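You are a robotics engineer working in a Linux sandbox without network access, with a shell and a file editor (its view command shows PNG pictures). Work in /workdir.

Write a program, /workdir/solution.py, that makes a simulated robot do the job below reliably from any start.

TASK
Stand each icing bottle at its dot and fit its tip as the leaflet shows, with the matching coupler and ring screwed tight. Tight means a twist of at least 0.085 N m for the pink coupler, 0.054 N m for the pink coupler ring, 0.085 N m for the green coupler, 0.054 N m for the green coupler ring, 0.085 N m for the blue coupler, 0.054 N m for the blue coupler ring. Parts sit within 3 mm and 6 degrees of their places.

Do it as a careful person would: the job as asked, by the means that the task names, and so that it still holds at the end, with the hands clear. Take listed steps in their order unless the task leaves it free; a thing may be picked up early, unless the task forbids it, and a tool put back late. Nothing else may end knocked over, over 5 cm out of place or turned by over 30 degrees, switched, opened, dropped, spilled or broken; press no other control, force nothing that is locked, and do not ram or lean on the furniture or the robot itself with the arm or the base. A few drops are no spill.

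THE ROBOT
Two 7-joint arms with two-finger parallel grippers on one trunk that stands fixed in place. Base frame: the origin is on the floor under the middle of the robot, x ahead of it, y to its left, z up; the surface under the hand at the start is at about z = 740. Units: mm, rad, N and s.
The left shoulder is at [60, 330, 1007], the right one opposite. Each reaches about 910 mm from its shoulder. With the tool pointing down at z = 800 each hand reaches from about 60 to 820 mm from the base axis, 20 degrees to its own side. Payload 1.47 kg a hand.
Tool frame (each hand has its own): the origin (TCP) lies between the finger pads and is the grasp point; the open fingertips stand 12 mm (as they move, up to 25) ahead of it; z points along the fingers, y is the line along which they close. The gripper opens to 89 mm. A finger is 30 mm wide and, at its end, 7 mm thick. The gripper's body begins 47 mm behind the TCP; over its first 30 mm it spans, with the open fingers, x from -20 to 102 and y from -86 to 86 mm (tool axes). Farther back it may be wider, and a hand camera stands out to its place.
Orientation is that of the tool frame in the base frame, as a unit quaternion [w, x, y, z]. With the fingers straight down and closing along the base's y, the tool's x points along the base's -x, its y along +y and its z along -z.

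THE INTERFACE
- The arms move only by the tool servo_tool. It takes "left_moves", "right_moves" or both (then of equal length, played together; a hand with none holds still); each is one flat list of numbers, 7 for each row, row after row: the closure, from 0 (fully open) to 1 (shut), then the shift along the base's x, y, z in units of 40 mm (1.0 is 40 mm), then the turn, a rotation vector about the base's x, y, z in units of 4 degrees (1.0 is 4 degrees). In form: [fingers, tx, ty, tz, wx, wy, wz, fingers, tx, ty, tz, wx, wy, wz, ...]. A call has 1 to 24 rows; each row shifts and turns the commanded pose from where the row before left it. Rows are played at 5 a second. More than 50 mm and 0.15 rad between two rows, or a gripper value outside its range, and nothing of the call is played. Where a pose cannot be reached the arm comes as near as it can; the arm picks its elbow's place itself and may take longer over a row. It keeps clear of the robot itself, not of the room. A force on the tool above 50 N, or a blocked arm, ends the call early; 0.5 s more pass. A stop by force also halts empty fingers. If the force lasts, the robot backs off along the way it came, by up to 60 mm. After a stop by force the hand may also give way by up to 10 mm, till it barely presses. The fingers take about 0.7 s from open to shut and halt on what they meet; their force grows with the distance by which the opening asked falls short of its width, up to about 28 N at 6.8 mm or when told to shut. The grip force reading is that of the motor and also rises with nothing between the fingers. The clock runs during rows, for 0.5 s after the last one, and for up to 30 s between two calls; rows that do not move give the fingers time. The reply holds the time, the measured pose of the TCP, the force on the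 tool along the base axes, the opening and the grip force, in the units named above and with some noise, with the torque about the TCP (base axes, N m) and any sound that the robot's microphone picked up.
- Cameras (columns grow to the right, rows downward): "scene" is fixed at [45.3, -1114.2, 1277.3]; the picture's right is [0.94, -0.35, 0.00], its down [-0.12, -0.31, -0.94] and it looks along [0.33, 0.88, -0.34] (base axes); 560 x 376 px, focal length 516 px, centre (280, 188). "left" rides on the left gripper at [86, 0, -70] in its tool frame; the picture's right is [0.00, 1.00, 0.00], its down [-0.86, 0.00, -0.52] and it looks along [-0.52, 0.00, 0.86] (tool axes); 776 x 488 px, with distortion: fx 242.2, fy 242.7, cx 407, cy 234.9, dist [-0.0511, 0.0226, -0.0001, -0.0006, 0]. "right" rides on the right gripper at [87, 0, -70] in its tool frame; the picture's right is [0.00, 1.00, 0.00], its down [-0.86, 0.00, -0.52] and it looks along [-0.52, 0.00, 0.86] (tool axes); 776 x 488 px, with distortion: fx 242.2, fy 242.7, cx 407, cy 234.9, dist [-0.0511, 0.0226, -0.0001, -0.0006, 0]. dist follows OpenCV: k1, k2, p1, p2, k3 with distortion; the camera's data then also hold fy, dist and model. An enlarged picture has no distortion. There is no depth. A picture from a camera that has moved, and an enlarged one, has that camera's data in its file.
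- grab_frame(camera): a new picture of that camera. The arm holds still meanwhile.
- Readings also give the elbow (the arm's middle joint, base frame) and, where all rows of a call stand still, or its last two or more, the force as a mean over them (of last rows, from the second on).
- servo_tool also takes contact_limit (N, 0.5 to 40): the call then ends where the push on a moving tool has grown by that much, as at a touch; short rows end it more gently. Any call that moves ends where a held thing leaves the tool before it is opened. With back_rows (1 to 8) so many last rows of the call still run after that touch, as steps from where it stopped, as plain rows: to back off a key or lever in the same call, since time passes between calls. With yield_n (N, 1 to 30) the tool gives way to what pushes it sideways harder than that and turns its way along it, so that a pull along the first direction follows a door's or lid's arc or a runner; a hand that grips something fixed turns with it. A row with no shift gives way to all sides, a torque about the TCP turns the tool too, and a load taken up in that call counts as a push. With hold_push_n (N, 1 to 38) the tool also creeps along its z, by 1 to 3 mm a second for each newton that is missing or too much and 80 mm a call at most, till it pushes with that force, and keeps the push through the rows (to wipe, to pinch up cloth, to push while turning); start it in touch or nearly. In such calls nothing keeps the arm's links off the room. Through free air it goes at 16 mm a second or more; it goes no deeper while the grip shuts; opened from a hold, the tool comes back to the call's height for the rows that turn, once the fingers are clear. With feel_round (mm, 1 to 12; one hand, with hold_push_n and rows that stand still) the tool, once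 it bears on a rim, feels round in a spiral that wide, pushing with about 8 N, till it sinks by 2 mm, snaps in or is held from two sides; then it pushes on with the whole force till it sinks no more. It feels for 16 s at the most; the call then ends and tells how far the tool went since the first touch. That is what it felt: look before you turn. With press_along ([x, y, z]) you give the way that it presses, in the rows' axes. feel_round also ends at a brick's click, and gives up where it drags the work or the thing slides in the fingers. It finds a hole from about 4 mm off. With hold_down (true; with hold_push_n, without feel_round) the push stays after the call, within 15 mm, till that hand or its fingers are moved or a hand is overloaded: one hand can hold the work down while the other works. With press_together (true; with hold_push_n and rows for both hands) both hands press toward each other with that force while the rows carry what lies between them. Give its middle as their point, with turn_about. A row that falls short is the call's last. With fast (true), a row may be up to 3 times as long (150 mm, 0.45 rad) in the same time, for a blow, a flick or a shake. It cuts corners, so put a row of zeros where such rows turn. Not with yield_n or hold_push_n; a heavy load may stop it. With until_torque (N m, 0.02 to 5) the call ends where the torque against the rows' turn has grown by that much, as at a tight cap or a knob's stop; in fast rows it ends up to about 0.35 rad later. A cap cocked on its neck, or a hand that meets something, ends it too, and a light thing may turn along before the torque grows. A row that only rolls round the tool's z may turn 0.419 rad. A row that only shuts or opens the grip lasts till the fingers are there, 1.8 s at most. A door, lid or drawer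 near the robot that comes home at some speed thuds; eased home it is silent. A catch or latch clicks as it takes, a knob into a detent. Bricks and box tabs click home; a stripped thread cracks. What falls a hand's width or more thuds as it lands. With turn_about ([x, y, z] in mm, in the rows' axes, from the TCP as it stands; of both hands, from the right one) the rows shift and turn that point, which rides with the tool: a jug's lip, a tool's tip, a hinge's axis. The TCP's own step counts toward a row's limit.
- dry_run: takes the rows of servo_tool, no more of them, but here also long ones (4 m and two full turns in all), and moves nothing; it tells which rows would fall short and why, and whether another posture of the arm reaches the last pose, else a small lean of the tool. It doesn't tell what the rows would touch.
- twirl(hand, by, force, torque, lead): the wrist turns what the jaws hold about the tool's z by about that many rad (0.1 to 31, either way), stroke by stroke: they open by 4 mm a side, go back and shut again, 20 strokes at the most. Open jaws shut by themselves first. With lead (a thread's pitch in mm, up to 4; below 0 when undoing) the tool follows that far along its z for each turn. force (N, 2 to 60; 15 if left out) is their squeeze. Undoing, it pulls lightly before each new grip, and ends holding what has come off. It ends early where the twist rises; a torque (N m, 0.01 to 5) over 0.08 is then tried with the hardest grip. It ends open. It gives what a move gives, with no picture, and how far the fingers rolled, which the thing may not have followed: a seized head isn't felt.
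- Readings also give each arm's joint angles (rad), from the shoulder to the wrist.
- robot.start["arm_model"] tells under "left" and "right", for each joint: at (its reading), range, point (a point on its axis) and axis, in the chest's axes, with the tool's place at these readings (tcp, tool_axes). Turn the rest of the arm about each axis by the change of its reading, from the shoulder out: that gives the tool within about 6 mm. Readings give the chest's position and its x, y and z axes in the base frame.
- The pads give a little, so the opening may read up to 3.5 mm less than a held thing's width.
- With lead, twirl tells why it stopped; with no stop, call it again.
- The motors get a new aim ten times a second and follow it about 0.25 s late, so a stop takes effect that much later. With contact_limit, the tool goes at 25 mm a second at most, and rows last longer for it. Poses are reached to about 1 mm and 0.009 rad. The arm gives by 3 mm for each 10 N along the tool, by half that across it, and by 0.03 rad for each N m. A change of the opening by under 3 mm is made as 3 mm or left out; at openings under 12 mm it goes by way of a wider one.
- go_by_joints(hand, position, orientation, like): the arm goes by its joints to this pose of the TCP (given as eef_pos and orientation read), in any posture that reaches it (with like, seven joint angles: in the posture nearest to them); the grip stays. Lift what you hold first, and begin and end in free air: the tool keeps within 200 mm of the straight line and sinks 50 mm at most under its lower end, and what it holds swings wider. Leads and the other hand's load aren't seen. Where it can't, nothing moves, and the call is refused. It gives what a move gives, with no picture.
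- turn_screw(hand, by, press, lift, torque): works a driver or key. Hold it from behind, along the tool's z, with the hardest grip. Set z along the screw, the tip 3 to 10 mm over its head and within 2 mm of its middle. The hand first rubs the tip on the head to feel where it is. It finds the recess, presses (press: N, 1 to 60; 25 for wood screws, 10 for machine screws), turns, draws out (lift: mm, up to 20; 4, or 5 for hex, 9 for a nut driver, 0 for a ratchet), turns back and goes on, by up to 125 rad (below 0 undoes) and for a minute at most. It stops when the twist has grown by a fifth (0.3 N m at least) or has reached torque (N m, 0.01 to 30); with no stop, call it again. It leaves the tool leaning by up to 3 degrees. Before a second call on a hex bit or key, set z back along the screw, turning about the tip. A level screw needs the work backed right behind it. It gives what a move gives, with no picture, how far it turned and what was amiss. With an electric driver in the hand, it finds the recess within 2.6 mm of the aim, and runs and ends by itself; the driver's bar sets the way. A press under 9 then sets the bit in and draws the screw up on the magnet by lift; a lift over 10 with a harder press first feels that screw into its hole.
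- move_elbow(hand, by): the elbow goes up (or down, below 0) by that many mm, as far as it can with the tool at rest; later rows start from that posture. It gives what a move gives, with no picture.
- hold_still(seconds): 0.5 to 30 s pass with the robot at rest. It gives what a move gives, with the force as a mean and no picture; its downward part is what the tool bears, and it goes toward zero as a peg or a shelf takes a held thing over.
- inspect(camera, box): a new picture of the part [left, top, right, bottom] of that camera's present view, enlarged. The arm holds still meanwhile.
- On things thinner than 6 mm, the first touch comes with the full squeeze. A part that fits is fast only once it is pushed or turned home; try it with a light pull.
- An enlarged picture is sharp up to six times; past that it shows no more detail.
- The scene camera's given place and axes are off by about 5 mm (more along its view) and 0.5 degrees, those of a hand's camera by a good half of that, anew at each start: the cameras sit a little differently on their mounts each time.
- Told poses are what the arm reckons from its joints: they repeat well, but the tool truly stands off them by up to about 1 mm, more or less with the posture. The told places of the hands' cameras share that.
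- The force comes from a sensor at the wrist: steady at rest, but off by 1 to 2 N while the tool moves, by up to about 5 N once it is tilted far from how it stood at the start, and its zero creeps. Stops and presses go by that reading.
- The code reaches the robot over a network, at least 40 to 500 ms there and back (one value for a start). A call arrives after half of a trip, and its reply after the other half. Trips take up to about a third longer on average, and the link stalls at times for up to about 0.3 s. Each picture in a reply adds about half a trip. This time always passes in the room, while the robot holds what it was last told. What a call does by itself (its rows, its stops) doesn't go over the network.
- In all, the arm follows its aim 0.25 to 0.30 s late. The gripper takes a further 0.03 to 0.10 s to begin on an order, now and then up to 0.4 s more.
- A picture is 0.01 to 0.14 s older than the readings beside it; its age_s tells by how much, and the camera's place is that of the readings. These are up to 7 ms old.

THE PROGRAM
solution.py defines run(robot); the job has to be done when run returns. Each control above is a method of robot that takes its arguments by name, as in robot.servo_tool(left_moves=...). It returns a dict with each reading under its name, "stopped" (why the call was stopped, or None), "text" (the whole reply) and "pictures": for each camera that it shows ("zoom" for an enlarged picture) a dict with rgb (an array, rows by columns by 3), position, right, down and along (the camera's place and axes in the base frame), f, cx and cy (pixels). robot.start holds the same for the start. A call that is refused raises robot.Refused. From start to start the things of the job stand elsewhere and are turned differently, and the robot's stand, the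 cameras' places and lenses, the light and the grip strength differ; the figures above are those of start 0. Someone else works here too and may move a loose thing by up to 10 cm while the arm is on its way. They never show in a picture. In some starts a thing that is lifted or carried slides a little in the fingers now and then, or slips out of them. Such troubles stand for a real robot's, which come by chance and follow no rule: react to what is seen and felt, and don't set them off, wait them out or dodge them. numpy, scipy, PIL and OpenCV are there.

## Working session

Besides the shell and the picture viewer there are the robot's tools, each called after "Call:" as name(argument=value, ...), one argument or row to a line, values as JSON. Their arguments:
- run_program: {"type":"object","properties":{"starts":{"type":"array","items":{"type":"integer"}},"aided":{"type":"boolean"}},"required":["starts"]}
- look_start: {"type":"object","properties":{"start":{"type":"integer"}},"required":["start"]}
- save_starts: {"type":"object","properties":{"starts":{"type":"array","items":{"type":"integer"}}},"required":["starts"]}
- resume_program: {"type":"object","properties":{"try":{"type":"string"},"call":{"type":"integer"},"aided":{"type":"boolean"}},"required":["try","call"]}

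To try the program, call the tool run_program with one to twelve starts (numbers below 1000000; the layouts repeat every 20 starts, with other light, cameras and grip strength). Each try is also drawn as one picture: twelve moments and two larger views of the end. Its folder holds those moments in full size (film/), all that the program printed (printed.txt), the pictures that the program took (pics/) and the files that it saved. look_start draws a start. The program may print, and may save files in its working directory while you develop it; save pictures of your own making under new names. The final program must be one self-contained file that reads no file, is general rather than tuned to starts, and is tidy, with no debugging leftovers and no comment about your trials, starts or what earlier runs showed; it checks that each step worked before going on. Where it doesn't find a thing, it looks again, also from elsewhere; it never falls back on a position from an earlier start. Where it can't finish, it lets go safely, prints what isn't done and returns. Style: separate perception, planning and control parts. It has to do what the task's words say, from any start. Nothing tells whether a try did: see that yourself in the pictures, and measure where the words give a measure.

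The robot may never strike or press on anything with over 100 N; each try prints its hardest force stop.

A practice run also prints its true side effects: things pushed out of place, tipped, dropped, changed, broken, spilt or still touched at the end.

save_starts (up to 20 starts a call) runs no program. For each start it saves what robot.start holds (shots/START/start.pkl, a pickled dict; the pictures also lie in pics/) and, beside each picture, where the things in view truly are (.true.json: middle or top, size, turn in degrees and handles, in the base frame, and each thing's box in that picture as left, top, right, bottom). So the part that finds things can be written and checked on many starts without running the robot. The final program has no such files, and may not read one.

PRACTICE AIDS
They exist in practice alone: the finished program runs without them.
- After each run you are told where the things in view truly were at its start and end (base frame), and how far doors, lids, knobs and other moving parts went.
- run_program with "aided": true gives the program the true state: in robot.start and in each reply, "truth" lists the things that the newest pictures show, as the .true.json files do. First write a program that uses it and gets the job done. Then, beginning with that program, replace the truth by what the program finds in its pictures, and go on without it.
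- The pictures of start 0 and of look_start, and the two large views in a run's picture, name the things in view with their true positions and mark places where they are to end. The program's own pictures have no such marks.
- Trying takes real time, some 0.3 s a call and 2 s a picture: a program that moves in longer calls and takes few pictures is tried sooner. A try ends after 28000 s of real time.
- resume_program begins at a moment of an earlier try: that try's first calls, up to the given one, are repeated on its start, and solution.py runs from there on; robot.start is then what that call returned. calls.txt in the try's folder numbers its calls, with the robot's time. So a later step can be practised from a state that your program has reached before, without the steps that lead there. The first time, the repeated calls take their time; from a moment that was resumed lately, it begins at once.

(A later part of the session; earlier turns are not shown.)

```bash
cd /workdir; cat src/20_models.py src/36_scene.py; cat dev/rec.py
```

```text
# ======================================================================================
# Models of the parts, the stand and the hand
# ======================================================================================

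def outline_of(corners, spacing):
    """Middles and spans of short pieces along a closed polygon."""
    middles, spans = [], []
    for start, end in zip(corners, np.roll(corners, -1, 0)):
        count = math.ceil(np.linalg.norm(end - start) / spacing)
        middles += [start + (end - start) * (i + 0.5) / count for i in range(count)]
        spans += [(end - start) / count] * count
    return np.array(middles), np.array(spans)


class Solid:
    """A body made by sweeping a profile round its own z axis; z = 0 is its foot.

    A profile row is (height, half width, corner radius, edge, paint). A corner radius of None
    makes the section round. The edge at that row is SHARP (always seen), SMOOTH (seen as an
    outline) or RAGGED (of no use), and `paint` is the look of the surface up to the next row.
    The rows run up the outside and then down the bore. `lying` gives the leans (degrees) at which
    the body can lie on a table, `period` the turn after which it looks the same again, and `crown`
    a closed line of points along a toothed rim.
    """
    RAGGED, SMOOTH, SHARP = range(3)

    def __init__(self, rows, lying, period=0.0, crown=None):
        self.lying, self.period = np.radians(lying), period
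        self._crown = np.zeros((2, 0, 3)) if crown is None else outline_of(crown, 1.0)
        rows = [(z, half, half if corner is None else corner, edge, paint) for z, half, corner, edge, paint in rows]
        self.height = max(row[0] for row in rows)
        self.radius = max(row[1] for row in rows)
        self.square = any(row[1] != row[2] for row in rows)
        top = next(i for i, row in enumerate(rows) if row[0] == self.height)
        self._outside = np.array([row[:3] for row in rows[:top + 1]], float).T
        self._bore = np.array([row[:2] for row in rows[:top:-1]], float).T
        self._build_mesh(self._divided(rows, self.height / 20 + 1.5))

    def _divided(self, rows, longest):
        divided = []
        for row, following in zip(rows, rows[1:] + rows[:1]):
            start, end = np.array(row[:3], float), np.array(following[:3], float)
            count = math.ceil(np.linalg.norm((end - start)[:2]) / longest) if row[4] else 1
            divided += [(*(start + (end - start) * i / count), self.SMOOTH if i else row[3], row[4])
                        for i in range(count)]
        return divided

    def _section(self):
        """Corner offsets and outward directions of the vertices of one section."""
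        if not self.square:
            angles = np.arange(48) * math.pi / 24
            return np.zeros((48, 2)), np.column_stack([np.cos(angles), np.sin(angles)])
        quarter = [(1 + 1j, np.exp(1j * a)) for a in np.linspace(0, math.pi / 2, 9)]
        quarter += [(x + 1j, 1j) for x in np.linspace(1, -1, 10)[1:-1]]
        whole = np.concatenate([np.array(quarter) * 1j ** k for k in range(4)])
        return [np.column_stack([column.real, column.imag]) for column in whole.T]

    def _build_mesh(self, rows):
        z, half, corner, edge, paint = (np.array(column) for column in zip(*rows))
        offsets, directions = self._section()
        flat = (half - corner + 1e-3)[:, None, None] * offsets + corner[:, None, None] * directions
        here = np.dstack([flat, np.repeat(z[:, None], len(offsets), 1)])
        beside, above = np.roll(here, -1, 1), np.roll(here, -1, 0)
        across = np.roll(beside, -1, 0)
        self._middles = ((here + beside + above + across) / 4).reshape(-1, 3)
        self._areas = np.cross(across - here, above - beside).reshape(-1, 3) / 2
        self._paints = np.repeat(paint, len(offsets))
        faces = np.arange(len(self._middles)).reshape(here.shape[:2])
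        self._edge_middles = np.concatenate([here + beside, here + above]).reshape(-1, 3) / 2
        self._edge_spans = np.concatenate([beside - here, above - here]).reshape(-1, 3)
        self._edge_faces = np.array([np.tile(faces.ravel(), 2),
                                     np.concatenate([np.roll(faces, 1, 0), np.roll(faces, 1, 1)]).ravel()])
        self._edge_kinds = np.concatenate([np.repeat(edge, len(offsets)),
                                           np.where(self._paints == "", self.RAGGED, self.SMOOTH)])
        self._edge_kinds[np.abs(self._edge_spans).sum(1) < 0.05] = self.RAGGED
        self.skin = here[:int(np.argmax(z)) + 1, ::3].reshape(-1, 3)

    def contains(self, points):
        z = points[..., 2]
        half, corner = (np.interp(z, self._outside[0], row) for row in self._outside[1:])
        beyond = np.maximum(np.abs(points[..., :2]) - (half - corner)[..., None], 0)
        within = np.hypot(beyond[..., 0], beyond[..., 1]) < corner - 0.15
        filled = np.hypot(points[..., 0], points[..., 1]) > np.interp(z, *self._bore) + 0.1
        return within & filled & (z > 0.1) & (z < self.height - 0.1)

    def hides(self, points, eye):
        """Which of the points, given in the body's frame, the body hides from the eye."""
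        middle, size = UP * self.height / 2, math.hypot(self.radius, self.height / 2) + 2
        rays = unit(eye - points)
        nearest = np.sum((middle - points) * rays, axis=1)
        near = np.linalg.norm(points + rays * nearest[:, None] - middle, axis=1) < size
        first, last = np.maximum(nearest[near] - size, 0.5), np.maximum(nearest[near] + size, 0.5)
        depths = first[:, None] + (last - first)[:, None] * np.linspace(0, 1, 28) ** 1.6
        hidden = np.zeros(len(points), bool)
        hidden[near] = self.contains(points[near, None] + rays[near, None] * depths[..., None]).any(1)
        return hidden

    def _facing(self, eye):
        return np.sum(unit(eye - self._middles) * self._areas, axis=1)

    def edges(self, eye):
        """Middles and spans of the outline and of the sharp edges that face the eye."""
        front = (self._facing(eye) > 0)[self._edge_faces]
        outline = (front[0] != front[1]) & (self._edge_kinds != self.RAGGED)
        shown = outline | (front[0] & (self._edge_kinds == self.SHARP))
        return np.concatenate([[self._edge_middles[shown], self._edge_spans[shown]], self._crown], axis=1)

    def spins(self, step):
        """Turns about its own axis, `step` degrees apart, that make it look different."""
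        return np.arange(0, self.period + 1e-3 - math.radians(step), math.radians(step)) if self.period else [0.0]

    def faces(self, eye, up):
        """Points and paints spread evenly over the painted surface that faces the eye.

        Steel has a look of its own only where it mirrors what is above the table.
        """
        rays, normals = unit(eye - self._middles), unit(self._areas)
        skyward = 2 * np.sum(rays * normals, axis=1) * (normals @ up) - rays @ up > 0.1
        painted = (self._paints != "") & ((self._paints != "steel") | skyward)
        total = np.cumsum(np.maximum(self._facing(eye), 0) * painted)
        chosen = np.searchsorted(total, (np.arange(1, 121) * 0.618034) % 1 * total[-1])
        return self._middles[chosen], self._paints[chosen]


def bottle_solid(paint):
    sharp, smooth, ragged = Solid.SHARP, Solid.SMOOTH, Solid.RAGGED
    return Solid([(0, 19.3, 5.6, smooth, paint), (2.7, 22, 8.3, smooth, paint), (65.3, 22, 8.3, sharp, "white"),
                  (72.5, 22, 8.3, smooth, "white"), (74.6, 21, 8.3, smooth, "white"), (80, 13.5, None, smooth, "white"),
                  (92, 13.5, None, smooth, "white"), (94, 12.7, None, sharp, "white"), (94, 11, None, sharp, ""),
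                  (81, 11, None, ragged, paint), (80.9, 0, None, ragged, ""), (0, 0, None, ragged, "")],
                 lying=(90,), period=math.pi / 2)


def coupler_solid(paint):
    sharp, smooth, ragged = Solid.SHARP, Solid.SMOOTH, Solid.RAGGED
    return Solid([(0, 17.7, None, smooth, paint), (14.8, 17.7, None, smooth, paint), (16, 17.1, None, smooth, paint),
                  (16.01, 9.8, None, ragged, paint), (25, 9.7, None, smooth, paint), (25.01, 7.4, None, ragged, paint),
                  (35, 5.8, None, sharp, paint), (35, 4.4, None, sharp, ""), (13, 4.4, None, ragged, ""),
                  (12.9, 13.7, None, ragged, ""), (0, 13.7, None, sharp, paint)], lying=(90, 121))


def ring_solid(paint):
    sharp, smooth, ragged = Solid.SHARP, Solid.SMOOTH, Solid.RAGGED
    return Solid([(0, 14.2, None, smooth, paint), (1, 14.8, None, smooth, paint), (11.8, 14.8, None, smooth, paint),
                  (13, 14.2, None, sharp, paint), (13, 9.6, None, sharp, ""), (10, 9.6, None, ragged, ""),
                  (9.9, 12.2, None, ragged, ""), (0, 12.2, None, sharp, paint)], lying=(90, 180))


def tip_solid(paint):
    sharp, smooth, ragged = Solid.SHARP, Solid.SMOOTH, Solid.RAGGED
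    skirt = [(0, 10.5, None, smooth, paint), (1.2, 10.5, None, sharp, paint),
             (1.21, 9.15, None, sharp, paint), (11, 9.15, None, smooth, paint)]
    bore = [(25, 0, None, ragged, ""), (2, 0, None, ragged, ""), (0, 8.6, None, sharp, paint)]
    if paint == "steel":
        return Solid([*skirt, (34, 2.8, None, sharp, paint), (34, 2.2, None, sharp, ""), *bore], lying=(105.5,))
    angles = np.arange(48) * math.pi / 24
    if paint == "gold":   # the star has six teeth, the leaf two points
        period, top, z = math.pi / 3, 5.3, 34 - 48 / math.pi * np.abs(wrapped(angles, math.pi / 3))
    else:
        period, top, z = math.pi, 4.6, 34 - 9 * np.abs(np.sin(angles))
    radius, notch = np.interp(z, [11, 34], [8.95, top - 0.2]), np.interp(26, [11, 34], [9.15, top])
    return Solid([*skirt, (26, notch, None, ragged, ""), (34, top, None, ragged, ""), (34, top, None, ragged, ""),
                  (25.1, notch, None, ragged, ""), *bore], lying=(100.5,), period=period,
                 crown=np.column_stack([radius * np.cos(angles), radius * np.sin(angles), z]))


@dataclass(frozen=True)
class Kind:
    """What the job needs to know about one kind of part."""
    solid: object       # makes its Solid from a paint
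    seat: float         # height of its foot above the pocket's floor when it is home
    entry: float        # the same when it rests loose on its thread
    approach: float     # height above the pocket's floor of what it has to pass first
    width: float        # between the fingers
    grips: tuple        # heights on the part at which the fingers close, as it stands and as it lies
    rights: float = 0   # the lean (degrees) from which it drops back onto its foot, if it does
    touch: float = 3.0  # N with which it is set down
    pitch: float = 0.0  # of its thread
    twist: float = 0.0  # N m with which it is tightened


KINDS = {
    "bottle": Kind(bottle_solid, seat=0, entry=0, approach=30, width=44, grips=(51, 49), rights=14, touch=8),
    "coupler": Kind(coupler_solid, seat=82, entry=90, approach=94, width=36, grips=(9, 7), rights=42,
                    touch=4, pitch=4, twist=0.2),
    "tip": Kind(tip_solid, seat=107, entry=107, approach=117, width=18, grips=(9, 11)),
    "ring": Kind(ring_solid, seat=99, entry=105, approach=141, width=30, grips=(8, 6), rights=45,
                 pitch=3, twist=0.14),
}


class Part:
    """One loose part, with where it was last seen."""

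    def __init__(self, step, colour):
        self.step, self.colour, self.kind = step, colour, KINDS[step]
        self.paint = LEAFLET_TIPS[colour] if step == "tip" else colour
        self.name = f"{self.paint} {step}"
        self.solid = self.kind.solid(self.paint)
        self.pose = None       # where it was last seen
        self.lost = False      # it has to be looked for again
        self.mounted = False   # on its place in the stand, though perhaps not tight yet
        self.done = False
        self.attempts = 0

    @property
    def middle(self):
        return self.pose.outward(UP * self.solid.height / 2)

    @property
    def skin(self):
        return self.pose.outward(self.solid.skin)

    @property
    def stands(self):
        return self.pose.lean < 0.5

    @property
    def lies(self):
        return 0.5 < self.pose.lean < 2.6

    @property
    def grip(self):
        return self.kind.grips[not self.stands]

    def resting(self, place, yaw, lean=0.0):
        """Its pose with its middle over `place`, a point of the surface that it rests on."""
        axes = rotation([0, 0, yaw]) @ rotation([0, lean, 0])
        middle = axes[:, 2] * self.solid.height / 2
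        return Pose(place - np.array([middle[0], middle[1], np.min(self.solid.skin @ axes[2])]), axes)


class StandBody:
    """The block with three square pockets in a row and a coloured dot beside each."""
    HALF = np.array([130.0, 50.0])
    TOP, RIM, FLOOR, PITCH = 36.0, 34.8, 6.0, 85.0
    POCKET_Y, POCKET_HALF, DOT_Y, DOT_RADIUS = 10.0, 22.6, -33.0, 9.0

    def __init__(self, colours):
        self.places = dict(zip(colours, (-self.PITCH, 0.0, self.PITCH)))
        square = np.array([[1, 1, 0], [-1, 1, 0], [-1, -1, 0], [1, -1, 0]])
        circle = np.array([[math.cos(a), math.sin(a), 0] for a in np.arange(24) * math.pi / 12])
        shapes = [square * [*self.HALF, 0] + UP * self.RIM]
        for x in self.places.values():
            shapes += [square * self.POCKET_HALF + [x, self.POCKET_Y, self.RIM],
                       circle * self.DOT_RADIUS + [x, self.DOT_Y, self.TOP]]
        self._edges = [np.concatenate(column) for column in zip(*(outline_of(shape, 6) for shape in shapes))]
        self._dots = np.concatenate([circle[::3] * 5 + [x, self.DOT_Y, self.TOP] for x in self.places.values()])
        self._paints = np.repeat(list(self.places), 8)
        self.skin = np.array([[x, y, z] for x in np.linspace(-130, 130, 27) for y in np.linspace(-50, 50, 11)
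                              for z in (0, 18, 36) if z == 36 or abs(x) == 130 or abs(y) == 50], float)

    def pocket(self, colour):
        return np.array([self.places[colour], self.POCKET_Y, self.FLOOR])

    def hides(self, points, eye):
        share = (self.TOP - points[:, 2:]) / (eye[2] - points[:, 2:])
        x, y = (points + (eye - points) * share)[:, :2].T
        on_block = (np.abs(x) < self.HALF[0]) & (np.abs(y) < self.HALF[1])
        in_pocket = np.maximum(np.abs(wrapped(x, self.PITCH)), np.abs(y - self.POCKET_Y)) < self.POCKET_HALF
        return (points[:, 2] < self.RIM - 1) & on_block & ~in_pocket

    def edges(self, eye):
        return self._edges

    def faces(self, eye, up):
        return self._dots, self._paints


def fingertip_reach(width):
    """How far the fingertips stand ahead of the TCP; they swing on 55 mm links."""
    return math.sqrt(55 ** 2 - (width / 2 - 9) ** 2) - 30.04


def hand_boxes(width):
    """The hand as boxes (low corner, high corner) in the tool frame."""
    tip, inner = fingertip_reach(width), width / 2
    finger = [((-16, inner, tip - 12), (16, inner + 7, tip)),
              ((-16, inner, tip - 32), (16, inner + 13, tip - 12)),
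              ((-16, inner, tip - 50), (16, inner + 30, tip - 32)),
              ((-16, inner + 4, tip - 75), (16, inner + 42, tip - 50))]
    mirrored = [((lo[0], -hi[1], lo[2]), (hi[0], -lo[1], hi[2])) for lo, hi in finger]
    body = [((-20, -60, -77), (36, 60, -47)), ((-38, -62, -150), (38, 62, -77)),
            ((-62, -18, -135), (-38, 18, -90)), ((-48, -48, -300), (48, 48, -150))]
    camera = [((66, -22, -108), (118, 22, -56)), ((38, -22, -140), (100, 22, -100))]
    return np.array(finger + mirrored + body + camera, float)



@dataclass(frozen=True)
class Berth:
    """The place in the stand on which a part is set down."""
    point: np.ndarray   # for the middle of its foot
    yaw: float          # of a square opening, otherwise None
    lead_in: float      # how far above the point its foot first has to fit round or into something


class Scene:
    """What is known of the table, the stand and the parts."""
    CELL = 10.0

    def __init__(self):
        self.parts = [Part(step, colour) for step in LEAFLET_STEPS for colour in COLOURS]
        self.stand = self.stand_pose = None
        self.fixtures = np.zeros((0, 3))
        self.bare = np.zeros((0, 3))
        self.wall = None   # its y; it stands to the left

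    def placed(self, without=None):
        """The parts whose places are known."""
        return [part for part in self.parts if part is not without and part.pose is not None and not part.lost]

    def things(self, without=None):
        """The bodies whose places are known, with their poses."""
        return [(part.solid, part.pose) for part in self.placed(without)] + [(self.stand, self.stand_pose)]

    def below(self, part):
        """The parts that have to be in place before this one, from the bottle up."""
        return [other for other in self.parts[:self.parts.index(part)] if other.colour == part.colour]

    def stack_tops(self):
        """Of each stack the topmost part, and the next one if that has got lost and may be there."""
        tops = []
        for colour in COLOURS:
            stack = [part for part in self.parts if part.colour == colour]
            count = sum(part.mounted for part in stack)
            tops += stack[:count][-1:] + [part for part in stack[count:count + 1] if part.lost]
        return tops

    def seat(self, part):
        """The pose that the part is to end in."""
        return self.stand_pose @ Pose(self.stand.pocket(part.colour) + UP * part.kind.seat)

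    def berth(self, part):
        kind = part.kind
        return Berth(self.seat(part).origin + UP * (kind.entry - kind.seat),
                     self.stand_pose.yaw if part.solid.square else None, kind.approach - kind.entry)

    def move_stand(self, pose):
        for part in self.parts:
            if part.mounted:
                part.pose = pose @ self.stand_pose.inverse() @ part.pose
        self.stand_pose = pose

    def on_stand(self, place, margin=0.0):
        return np.all(np.abs(self.stand_pose.inward([*place[:2], TABLE])[:2]) < StandBody.HALF + margin)

    def surface_at(self, place):
        return np.array([place[0], place[1], TABLE + (StandBody.TOP if self.on_stand(place) else 0)])

    def room_at(self, places, obstacles):
        """How far each place is from the nearest obstacle; nothing off the bare table."""
        room, astray = (cKDTree(points[:, :2]).query(places[:, :2])[0] for points in (obstacles, self.bare))
        return room * (astray < self.CELL)

    def taken(self, place, by):
        """Whether another part or one of the stand's dots is known to be at the place."""
        dot = self.stand_pose.outward([self.stand.places[by.colour], StandBody.DOT_Y, 0])
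        return flat_distance(place, dot) < 6 or any(
            flat_distance(place, part.middle) < part.solid.radius + 4 for part in self.placed(without=by))

    def follow_stand(self, views):
        """Find the stand in the views, where it was or elsewhere; returns whether it is seen."""
        pose = self.stand_pose
        match = refine(views, self.stand, pose, pose, [2, 2, 0, 0, 0, 0.02], self.things()[:-1], 3)
        if match.edges > 0.35 and match.paint > 0.5:
            return True
        found = find_stand(views)
        if found:
            self.move_stand(found[1])
        return bool(found)

    def review(self, view):
        """Follow the stand and the loose parts in this view, in case someone has moved them."""
        if flat_distance(self.stand_pose.origin, view.hand.origin) < 350:
            self.follow_stand([view])
        for part in self.placed():
            if part.mounted or flat_distance(part.middle, view.hand.origin) > 250:
                continue
            match = match_near(view, part, part.pose, self.things(without=part), 5)
            if match.seen > 0.45 and not convincing(part, match):
                matches = find_part([view], part, self, part.middle, 130)
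                part.pose = matches[0].pose if matches else part.pose

    def map_table(self, views):
        """Find the bare table, and take whatever else stands on it or behind it as a fixture."""
        grid = level_grid(TABLE_LOW, TABLE_HIGH, self.CELL, TABLE)
        wood = np.max([view.sample(view.paint("wood"), grid) for view in views], axis=0) > 0.5
        wood = cv2.morphologyEx(wood.astype(np.uint8), cv2.MORPH_OPEN, np.ones((3, 3)))
        _, labels, stats, _ = cv2.connectedComponentsWithStats(wood, connectivity=4)
        table = (labels == 1 + np.argmax(stats[1:, cv2.CC_STAT_AREA])).astype(np.uint8)
        for body, pose in self.things():
            cells = (pose.outward(body.skin)[:, 1::-1] - TABLE_LOW[::-1]) / self.CELL
            footprint = cv2.fillConvexPoly(np.zeros_like(table), cv2.convexHull(np.round(cells).astype(np.int32)), 1)
            table |= cv2.dilate(footprint, np.ones((3, 3)))
        table = cv2.morphologyEx(table, cv2.MORPH_CLOSE, np.ones((5, 5)))
        self.bare = grid[cv2.erode(table, np.ones((11, 11)), borderValue=0) > 0]
        front = TABLE_LOW[0] + self.CELL * np.argmax(table.sum(1) > 0.5 * table.sum(1).max())
        self.wall = TABLE_HIGH[1] - self.CELL * np.argmax(table.sum(0)[::-1] > 0.4 * table.sum(0).max())
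        # Things such as the leaflet lean back from their foot. Small patches only lie hidden behind a bottle.
        blocked = (table == 0) & (grid[..., 0] > front + 60) & (grid[..., 1] < self.wall)
        blocked = cv2.morphologyEx(blocked.astype(np.uint8), cv2.MORPH_OPEN, np.ones((7, 7))) > 0
        depth = cv2.distanceTransform(1 - table, cv2.DIST_L2, 5) * self.CELL
        leaning = blocked & (depth < 200)
        slope = grid[leaning] + UP * np.minimum(2 * depth[leaning], 270)[:, None]
        wall = [[x, self.wall, z] for x in np.arange(0, 1000, 20) for z in TABLE + np.arange(0, 500, 20)]
        self.fixtures = np.concatenate([slope, wall])
# ---- development recorder ----
import pickle as _pk, time as _tm, traceback as _tb, builtins as _bi
_LOG=[]; _EP=[]; _T={}; _ST=dict(n=0,t=0.0,pics=0); _DETAIL=open('detail.txt','w')
_TN={'gold':'gold star tip','copper':'copper leaf tip','steel':'steel round tip'}
def _tname(p): return {'bottle':f'{p.colour} icing bottle','coupler':f'{p.colour} coupler','ring':f'{p.colour} coupler ring','tip':_TN.get(p.paint)}[p.step]
def _d(*a): _bi.print(f"[{_ST['n']} {_ST['t']:.0f}s]",*a,file=_DETAIL,flush=True)
def print(*a): _bi.print(f"[{_ST['n']}]",*[str(x)[:150] for x in a]); _d('PRINT',*a)
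np.set_printoptions(suppress=True,precision=1,linewidth=200)
class _Rec:
    def __init__(s,robot):
        s._r=robot; s.start=robot.start; s.Refused=robot.Refused
        for t in robot.start.get('truth') or []: _T[t['name']]=t
    def __getattr__(s,name):
        def call(**k):
            try: r=getattr(s._r,name)(**k)
            except s.Refused as e:
                _LOG.append((name,k,str(e))); _d('REFUSED',name,e); raise
            _ST['n']+=1; _ST['t']=r.get('time',_ST['t'])
            for t in r.get('truth') or []: _T[t['name']]=dict(t,call=_ST['n'])
            e={a:b for a,b in r.items() if a!='pictures'}; e['pictures']={}
            for c,p in (r.get('pictures') or {}).items():
                p['index']=_ST['pics']; _ST['pics']+=1
                e['pictures'][c]={a:b for a,b in p.items() if a!='rgb'}
            _LOG.append((name,k,e))
            if r.get('stopped') and 'as much as was asked' not in r['stopped'] and name!='twirl': _d('STOP',name,r['stopped'])
            if name=='dry_run' and 'every row is in reach' not in r['text']: _d('DRY',r['text'][:300].replace('\n',' '))
            if name=='twirl': h=k['hand']; _d('twirl',k['by'],r['fingers rolled'],r.get('strokes'),r['stopped'],r[h+'_eef_pos'],r[h+'_wrist_force'],r[h+'_torque'])
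            if k.get('contact_limit') and r.get('stopped'):
                h='left' if 'left_moves' in k else 'right'; _d('touch',r[h+'_eef_pos'],r[h+'_wrist_force'])
            if name=='go_by_joints': h=k['hand']; _d('tuck',h,np.array(r[h+'_elbow']),np.round(r[h+'_joint angles'],1),np.round(k['like'],1))
            extra=[l for l in r['text'].split('\n') if 'sound' in l or 'heard' in l]
            if extra: _d('SOUND',extra)
            return r
        return call
_vi=View.__init__
def _vinit(s,picture,camera,tcp,width): _vi(s,picture,camera,tcp,width); s.index=picture.get('index'); s.width=width
View.__init__=_vinit
def _pp(p): return (p.origin,p.axes)
def _watch(name):
    f=globals()[name]
    def g(view,part,pose,others,*a):
        m=f(view,part,pose,others,*a); t=_T.get(_tname(part)); err=''
        if t and t.get('call')==_ST['n']:
            mid=m.pose.outward(UP*part.solid.height/2); err=f"err {view.hand.axes.T@(mid-t['centre'])} tilt {t['tilt']}"
        else: t=None
        if view.focal[0]>250:
            _d(name,part.name,f'pic {view.index} e{m.edges:.2f} p{m.paint:.2f} s{m.seen:.2f} moved',view.hand.axes.T@(m.pose.origin-pose.origin),np.degrees(view.hand.axes.T@rotation_vector(m.pose.axes@pose.axes.T)),err)
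        names={id(p.solid):(p.step,p.colour) for p in _ST['job'].scene.parts}
        _EP.append(dict(f=name,pic=view.index,width=view.width,side=_ST['job'].arm.side,part=(part.step,part.colour),pose=_pp(pose),others=[(names.get(id(b)),_pp(p)) for b,p in others],args=a,result=_pp(m.pose),score=(m.edges,m.paint,m.seen),truth=t,call=_ST['n']))
        return m
    globals()[name]=g
for _n in ('match_near','match_held','match_seated','match_gripped'): _watch(_n)
def _trace(name,show):
    f=getattr(Job,name)
    def g(s,*a,**k):
        _ST['job']=s; t0=_tm.process_time(); r=f(s,*a,**k); _d(name,show(s,r,*a),f'cpu {_tm.process_time()-t0:.1f}'); return r
    setattr(Job,name,g)
def _st(s): return f'{s.point} h{math.degrees(s.heading):.0f} t{math.degrees(s.tilt):.0f}'
_trace('choose',lambda s,r,p:f'{p.name} {r.grasp.side} {_st(r.grasp.stance)} o{r.grasp.opening:.0f} true={r.grasp.true} -> {_st(r.setting)} home={bool(r.berth)} c{r.cost:.1f}')
_trace('check_stand',lambda s,r:' '.join(p.name for p in s.scene.stack_tops()))
_trace('survey',lambda s,r,a:f'wall {s.scene.wall} '+' '.join(f"{p.name}:"+('MISSING' if p.pose is None else (f"{flat_distance(p.middle,_T[_tname(p)]['centre']):.0f}" if _tname(p) in _T else 'ok')) for p in s.scene.parts))
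_trace('search',lambda s,r,p:f"{p.name} {p.middle} lean {math.degrees(p.pose.lean):.0f} truth {[(_T.get(_tname(p)) or {}).get(k) for k in ('centre','tilt')]}")
_trace('advance',lambda s,r,p:f'{p.name} done={p.done}')
_run=run
def run(robot):
    try: _run(_Rec(robot))
    except Exception:
        _bi.print(_tb.format_exc()[-900:]); _d(_tb.format_exc())
    j=_ST.get('job'); _bi.print(f"calls {_ST['n']} time {_ST['t']:.0f}")
    cams={s:(_pp(a.camera.correction),a.camera.cast) for s,a in j.arms.items()}
    start={a:b for a,b in robot.start.items() if a!='pictures'}; start['pictures']={c:dict(p) for c,p in robot.start['pictures'].items()}
    _pk.dump(dict(start=start,log=_LOG,episodes=_EP,cams=cams,colours=list(j.scene.stand.places) if j.scene.stand else None),open('log.pkl','wb'))
```

```bash
cd /workdir; cat dev/t31.py; cat dev/story.sh; grep -n -E "touch|PRINT|twirl" runs/026_start521/detail.txt | head -80
```

```text
import sys; sys.path.insert(0,'/workdir/tools')
from dv import *
from collections import defaultdict
G=defaultdict(list)
for d in sorted(sum((glob.glob(a) for a in sys.argv[1:]),[])):
    L=pickle.load(open(d+'/log.pkl','rb')); E=[x for x in L['log'] if not isinstance(x[2],str)]
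    for e in L['episodes']:
        if e['f']!='match_held': continue
        n=e['call']; h=e['side']; part=Part(*e['part']); r=next(x[2] for x in E[n-1::-1] if h+'_eef_pos' in x[2])
        hold=tool_pose(r,h).inverse()@Pose(*e['result']); last=None
        for i in range(n,min(n+12,len(E))):
            name,k,r=E[i]
            if name!='servo_tool': break
            if k.get('contact_limit'): last=i
            elif last: break
        if last is None: continue
        r=E[last][2]; z=(tool_pose(r,h)@hold).origin[2]-746-part.kind.entry
        T={t['name']:t for t in r.get('truth') or []}; t=T.get(tname(*e['part'])); b=T.get(tname('bottle',e['part'][1]))
        tz=t['foot_top_z'][0]-746-part.kind.entry if t else np.nan
        G[part.step].append((z,tz,bool(r['stopped']),r[h+'_wrist_force'][2]))
        if z>1.3 or z<-3.5: print(d[-12:],last+1,part.name,f'z {z:.1f} true {tz:.1f} bottle',b and b['centre'][2],r[h+'_wrist_force'],(r['stopped'] or '')[:30],len(E[last][1][h+'_moves'])//7)
for k,a in G.items():
    a=np.array(a); print(k,len(a),'z',np.percentile(a[:,0],[0,5,50,95,100]),'true',np.nanpercentile(a[:,1],[0,5,50,95,100]),'stopped',a[:,2].mean().round(2),'Fz',np.percentile(a[:,3],[0,50,100]))
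#!/bin/bash
# condensed story of troubles in a run folder
for d in "$@"; do echo == $d; grep -E "PRINT|search|choose|advance|Trace" $d/detail.txt | awk '/PRINT/{f=1} f{print} /done=True/{f=0}' | awk '/choose/{c=$0;next} {if(c&&c!~/home=True/)print c; c=""; if($0!~/done=False/)print}' | sed -E "s/cpu.*//; s/ [0-9]+s\]/]/; s/ +/ /g; s/\.[0-9]//g; s/PRINT //; s/home=False //" | uniq -f1 | cut -c1-130; done
9:[49 85s] touch [387.9, -99.6, 820.5] [-0.5, -0.4, 0.6]
11:[54 90s] touch [388.7, -98.5, 847.0] [0.1, -0.5, -1.3]
13:[62 101s] touch [388.3, -98.7, 820.6] [-0.1, 0.0, 0.7]
28:[108 165s] touch [557.2, -124.1, 841.1] [-0.1, 0.0, -1.7]
30:[116 173s] touch [557.1, -124.3, 840.6] [-0.2, -0.1, -1.3]
32:[123 181s] touch [557.1, -124.8, 841.6] [-0.5, -0.3, -0.1]
33:[124 182s] PRINT blue bottle: it will not go in
54:[180 257s] touch [388.7, -98.7, 863.7] [-0.1, -0.4, 0.7]
55:[186 321s] twirl 19 12.584 7 the twist at the wrist rose to the torque asked for [387.7, -99.2, 857.5] [0.3, 0.2, 0.1] [-0.02, 0.03, 0.0]
64:[205 344s] touch [472.9, -111.3, 863.5] [0.3, 0.2, 0.7]
65:[208 404s] twirl 19 12.566 7 the twist at the wrist rose to the torque asked for [472.1, -112.1, 858.3] [0.3, 0.0, 0.1] [0.0, 0.03, 0.0]
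74:[226 427s] touch [557.4, -124.3, 862.9] [-0.2, 0.1, 0.2]
75:[232 490s] twirl 19 12.741 7 the twist at the wrist rose to the torque asked for [556.1, -125.7, 859.8] [0.2, 0.2, 0.3] [-0.04, 0.02, 0.0]
84:[255 519s] touch [388.9, -98.6, 880.0] [-0.2, 0.1, 0.3]
93:[279 549s] touch [473.0, -111.6, 880.7] [-0.2, 0.2, 0.6]
102:[300 577s] touch [556.3, -125.3, 881.7] [0.1, -0.1, 0.7]
111:[323 605s] touch [388.2, -98.7, 878.4] [0.3, -0.2, 0.5]
112:[328 666s] twirl 19 12.776 6 the twist at the wrist rose to the torque asked for [388.3, -99.5, 874.2] [0.3, 0.1, 0.6] [-0.02, 0.04, 0.0]
121:[351 696s] touch [472.6, -112.0, 878.2] [0.2, 0.0, 0.5]
122:[354 757s] twirl 19 12.566 7 the twist at the wrist rose to the torque asked for [472.7, -111.4, 874.2] [0.2, 0.1, 0.1] [-0.02, 0.03, 0.01]
131:[378 785s] touch [556.4, -124.6, 876.3] [0.0, -0.7, -1.9]
134:[380 786s] PRINT blue ring: the steel tip is not in its place
136:[381 790s] PRINT blue ring: stopped in row 13 (right hand): the held thing left the tool; the commanded pose is now the measured one
169:[470 994s] PRINT steel tip: it is not to be seen
203:[554 1174s] PRINT blue coupler: it is not to be seen
245:[626 1264s] touch [448.2, 46.7, 795.7] [0.1, 0.5, 0.6]
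260:[655 1313s] PRINT blue bottle: the arm fell short
298:[761 1530s] PRINT blue coupler: it is not to be seen
307:[783 1568s] twirl 19 0.035 2 the twist at the wrist rose to the torque asked for [557.6, -124.1, 855.9] [0.4, 0.7, 0.1] [-0.1, 0.05, 0.0]
347:[871 1777s] PRINT steel tip: it is not to be seen
371:[942 1947s] PRINT steel tip: it is not to be seen
394:[1007 2087s] PRINT steel tip: it is not to be seen
432:[1092 2281s] PRINT steel tip: it is not where it was
456:[1155 2427s] PRINT steel tip: it is not to be seen
483:[1232 2605s] PRINT steel tip: it is not to be seen
503:[1297 2764s] PRINT steel tip: it is not to be seen
532:[1374 2941s] PRINT steel tip: it is not to be seen
574:[1469 3169s] PRINT steel tip: it is not to be seen
599:[1535 3324s] PRINT steel tip: it is not to be seen
611:[1548 3334s] PRINT Not done: steel tip, blue ring
```

```bash
cd /workdir; cat dev/check.py; cat dev/t21.py
```

```text
import sys,glob,pickle,re,numpy as np
"""summary of a batch from the logs: check.py glob"""
for d in sorted(glob.glob(sys.argv[1])):
    D=open(d+'/detail.txt').read()
    print(d[-12:],[re.sub(r' \d+s\] PRINT','',l)[:70] for l in D.split('\n') if 'PRINT' in l and 'All three' not in l or 'STOP' in l or 'SOUND' in l or 'REFUSED' in l or 'Traceback' in l])
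import sys,pickle,numpy as np
np.set_printoptions(suppress=True,precision=2,linewidth=200)
L=pickle.load(open(sys.argv[1]+'/log.pkl','rb')); a,b,side=int(sys.argv[2]),int(sys.argv[3]),sys.argv[4]; n=0
for name,k,e in L['log']:
    if isinstance(e,str):
        if a<=n<=b: print('REFUSED',name,{x:np.array(y).reshape(-1,7)[:3] for x,y in k.items()})
        continue
    n+=1
    if a<=n<=b and side+'_eef_pos' in e and name!='dry_run' and (side+'_moves' in k or k.get('hand')==side):
        print(n,name[:6],len(k.get(side+'_moves',[]))//7,np.round(e[side+'_eef_pos']),np.array(e[side+'_joint angles']),np.round(e[side+'_elbow']),(e['stopped'] or '')[:50])
```

```bash
cd /workdir; python dev/t31.py "runs/02[3-6]*" "runs/018*" 2>&1 | tail -50; sed -n 1,35p runs/026_start521/detail.txt | cut -c1-220
```

```text
018_start409 70 green bottle z 27.3 true 27.0 bottle 820.0 [-0.9, 0.3, -0.8] stopped in row 4 (left hand):  8
018_start414 287 green ring z 3.1 true 3.0 bottle 793.0 [-0.4, 0.3, 0.6] stopped in row 4 (right hand): 8
018_start414 295 green ring z 3.3 true 3.0 bottle 793.0 [-0.5, 0.1, 0.7] stopped in row 4 (right hand): 8
018_start414 325 blue ring z 3.2 true 3.0 bottle 793.0 [-0.5, -0.2, 0.9] stopped in row 5 (right hand): 8
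018_start414 334 blue ring z 3.4 true 3.0 bottle 793.0 [0.0, -0.2, 1.0] stopped in row 4 (right hand): 8
018_start414 343 blue ring z -3.6 true 0.0 bottle 793.0 [-0.8, -0.1, 1.0] stopped in row 8 (right hand): 8
018_start415 278 pink ring z 3.0 true 3.0 bottle 793.0 [0.2, 0.4, 0.5] stopped in row 5 (left hand):  8
018_start415 285 pink ring z 3.4 true 3.0 bottle 793.0 [-0.6, 0.2, 0.8] stopped in row 5 (left hand):  8
023_start446 636 green ring z 2.8 true 3.0 bottle 793.0 [-0.2, -0.1, -0.8] stopped in row 4 (right hand): 7
026_start520 72 green bottle z 25.7 true 26.0 bottle 819.0 [-0.1, 0.1, -1.5] stopped in row 4 (left hand):  8
026_start521 49 pink bottle z 6.0 true 0.0 bottle 793.0 [-0.5, -0.4, 0.6] stopped in row 4 (right hand): 8
026_start521 54 pink bottle z 26.1 true 26.0 bottle 819.0 [0.1, -0.5, -1.3] stopped in row 4 (right hand): 8
026_start521 108 blue bottle z 26.6 true 26.0 bottle 819.0 [-0.1, 0.0, -1.7] stopped in row 4 (right hand): 8
026_start521 116 blue bottle z 26.0 true 26.0 bottle 819.0 [-0.2, -0.1, -1.3] stopped in row 4 (right hand): 8
026_start521 123 blue bottle z 27.0 true 27.0 bottle 820.0 [-0.5, -0.3, -0.1] stopped in row 4 (right hand): 8
026_start521 378 blue ring z 2.4 true 2.0 bottle 795.0 [0.0, -0.7, -1.9] stopped in row 5 (right hand): 8
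026_start525 291 green ring z 2.6 true 3.0 bottle 793.0 [-0.5, -0.3, 0.1] stopped in row 5 (right hand): 8
bottle 103 z [-0.74 -0.44 -0.09 23.74 27.32] true [ 0.   0.   0.  23.4 27. ] stopped 0.5 Fz [-1.7  0.9  5.8]
coupler 88 z [-1.08 -0.18  0.13  0.48  0.84] true [0. 0. 0. 0. 0.] stopped 0.99 Fz [-0.5   0.45  3.6 ]
tip 83 z [-2.21 -0.35  0.09  0.43  1.14] true [0. 0. 0. 0. 1.] stopped 1.0 Fz [-0.6  0.5  1.6]
ring 90 z [-3.63 -0.18  0.17  3.08  3.42] true [0. 0. 0. 3. 3.] stopped 1.0 Fz [-1.9  0.5  1.1]
[1 2s] tuck right [  -1.9 -337.8 1297.9] [ 0.2 -0.4  0.1  2.1  0.   1.5 -2.9] [ 0.2 -0.4  0.1  2.1  0.   1.5 -2.9]
[14 20s] tuck right [  50.  -302.1 1303.1] [-0.2 -0.2  0.5  2.4  0.1  0.9  2.3] [-0.2 -0.2  0.5  2.4  0.1  0.9  2.3]
[27 40s] survey wall 530.0 pink bottle:0 green bottle:0 blue bottle:1 pink coupler:1 green coupler:0 blue coupler:1 gold tip:2 copper tip:1 steel tip:0 pink ring:1 green ring:1 blue ring:1 cpu 15.3
[29 57s] choose pink bottle right [422.9  32.3 808.4] h16 t0 o62 true=True -> [388.5 -99.1 814.4] h-9 t0 home=True c11.0 cpu 0.1
[32 61s] match_near pink bottle pic 13 e0.75 p0.96 s0.90 moved [ 0.1 -0.5  0. ] [ 0.  -0.  -0.2] err [ 0.1 -0.8  0. ] tilt 0
[33 61s] choose pink bottle right [422.8  32.8 808.4] h16 t0 o62 true=True -> [388.5 -99.1 814.4] h-9 t0 home=True c9.9 cpu 0.1
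[40 72s] match_gripped pink bottle pic 14 e0.58 p0.88 s0.92 moved [-0.2  0.4 -0. ] [ 0.  -0.  -0.3] err [-0.2 -0.4  0. ] tilt 0
[42 75s] match_held pink bottle pic 15 e0.63 p0.87 s0.92 moved [0.3 0.  0.2] [ 0.   0.4 -0. ] err [-0.8  0.1  0.3] tilt 0
[49 85s] touch [387.9, -99.6, 820.5] [-0.5, -0.4, 0.6]
[51 86s] match_held pink bottle pic 16 e0.57 p0.86 s0.90 moved [0.1 0.1 6.4] [ 0.   0.1 -0. ] err [-0.8 -0.5  0.5] tilt 0
[54 90s] touch [388.7, -98.5, 847.0] [0.1, -0.5, -1.3]
[56 91s] match_held pink bottle pic 17 e0.56 p0.85 s0.91 moved [ 0.1  0.  -0. ] [ 0.   0.1 -0. ] err [-0.9  0.1  0.5] tilt 0
[62 101s] touch [388.3, -98.7, 820.6] [-0.1, 0.0, 0.7]
[65 103s] match_seated pink bottle pic 18 e0.74 p0.99 s0.80 moved [ 0.1 -0.5  0.5] [-0.   0.   0.4] err [ 0.3 -0.6  0.5] tilt 0
[65 103s] advance pink bottle done=True cpu 1.2
[67 107s] choose green bottle left [536.3 311.8 808.4] h-3 t0 o62 true=True -> [ 472.3 -111.8  814.4] h-9 t0 home=True c10.9 cpu 0.1
[70 110s] match_near green bottle pic 20 e0.72 p0.76 s0.90 moved [-0.4  0.3 -0. ] [ 0.   0.  -0.1] err [-0.   0.5  0. ] tilt 0
[71 110s] choose green bottle left [535.9 311.5 808.4] h-3 t0 o62 true=True -> [ 472.3 -111.8  814.4] h-9 t0 home=True c9.8 cpu 0.0
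[77 119s] match_gripped green bottle pic 21 e0.57 p0.82 s0.89 moved [-0.1 -0.1 -0. ] [-0.  -0.   0.3] err [-0.1  0.5  0. ] tilt 0
[79 124s] match_held green bottle pic 22 e0.67 p0.87 s0.92 moved [-0.2 -0.   6.6] [-0.  -0.1  0. ] err [-0.2 -0.2  0.5] tilt 0
[88 136s] match_seated green bottle pic 23 e0.73 p0.97 s0.79 moved [ 0.  -0.3  0.1] [ 0.   0.  -0.1] err [-0.1  0.1  0.1] tilt 0
[88 136s] advance green bottle done=True cpu 0.8
[90 140s] choose blue bottle right [559.6  50.3 808.4] h-25 t0 o62 true=True -> [ 555.8 -125.4  814.4] h-9 t0 home=True c11.6 cpu 0.1
[93 145s] match_near blue bottle pic 25 e0.73 p0.75 s0.90 moved [-0.7 -0.6 -0. ] [-0.   0.  -0.5] err [-0.4 -1.1 -0. ] tilt 0
[94 145s] choose blue bottle right [559.1  51.2 808.4] h-24 t0 o62 true=True -> [ 555.8 -125.4  814.4] h-9 t0 home=True c10.5 cpu 0.1
[102 157s] match_gripped blue bottle pic 26 e0.61 p0.82 s0.93 moved [-0.2  0.  -0. ] [ 0.  -0.  -0.3] err [-0.6 -1.1  0. ] tilt 0
[104 160s] match_held blue bottle pic 27 e0.59 p0.88 s0.93 moved [0.2 0.  0.1] [-0.   0.3  0. ] err [-0.3 -0.5 -0.4] tilt 0
[108 165s] touch [557.2, -124.1, 841.1] [-0.1, 0.0, -1.7]
[110 166s] match_held blue bottle pic 28 e0.57 p0.86 s0.93 moved [0.2 0.  0.1] [-0.   0.2  0. ] err [-0.1 -1.   0.2] tilt 0
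[116 173s] touch [557.1, -124.3, 840.6] [-0.2, -0.1, -1.3]
[118 174s] match_held blue bottle pic 29 e0.58 p0.88 s0.93 moved [ 0.2 -0.  -0. ] [ 0.   0.2 -0. ] err [-0.3 -0.7 -0.3] tilt 0
[123 181s] touch [557.1, -124.8, 841.6] [-0.5, -0.3, -0.1]
[124 182s] PRINT blue bottle: it will not go in
[131 194s] match_seated pink bottle pic 31 e0.78 p0.98 s0.74 moved [-0.9 -0.4  0.6] [-0.   0.   0.7] err [-0.5 -0.6  0.6] tilt 0
[132 194s] match_seated green bottle pic 32 e0.70 p0.97 s0.80 moved [-0.7 -0.5  0.4] [ 0.  -0.  -0.1] err [-0.6 -0.8  0.4] tilt 0
```

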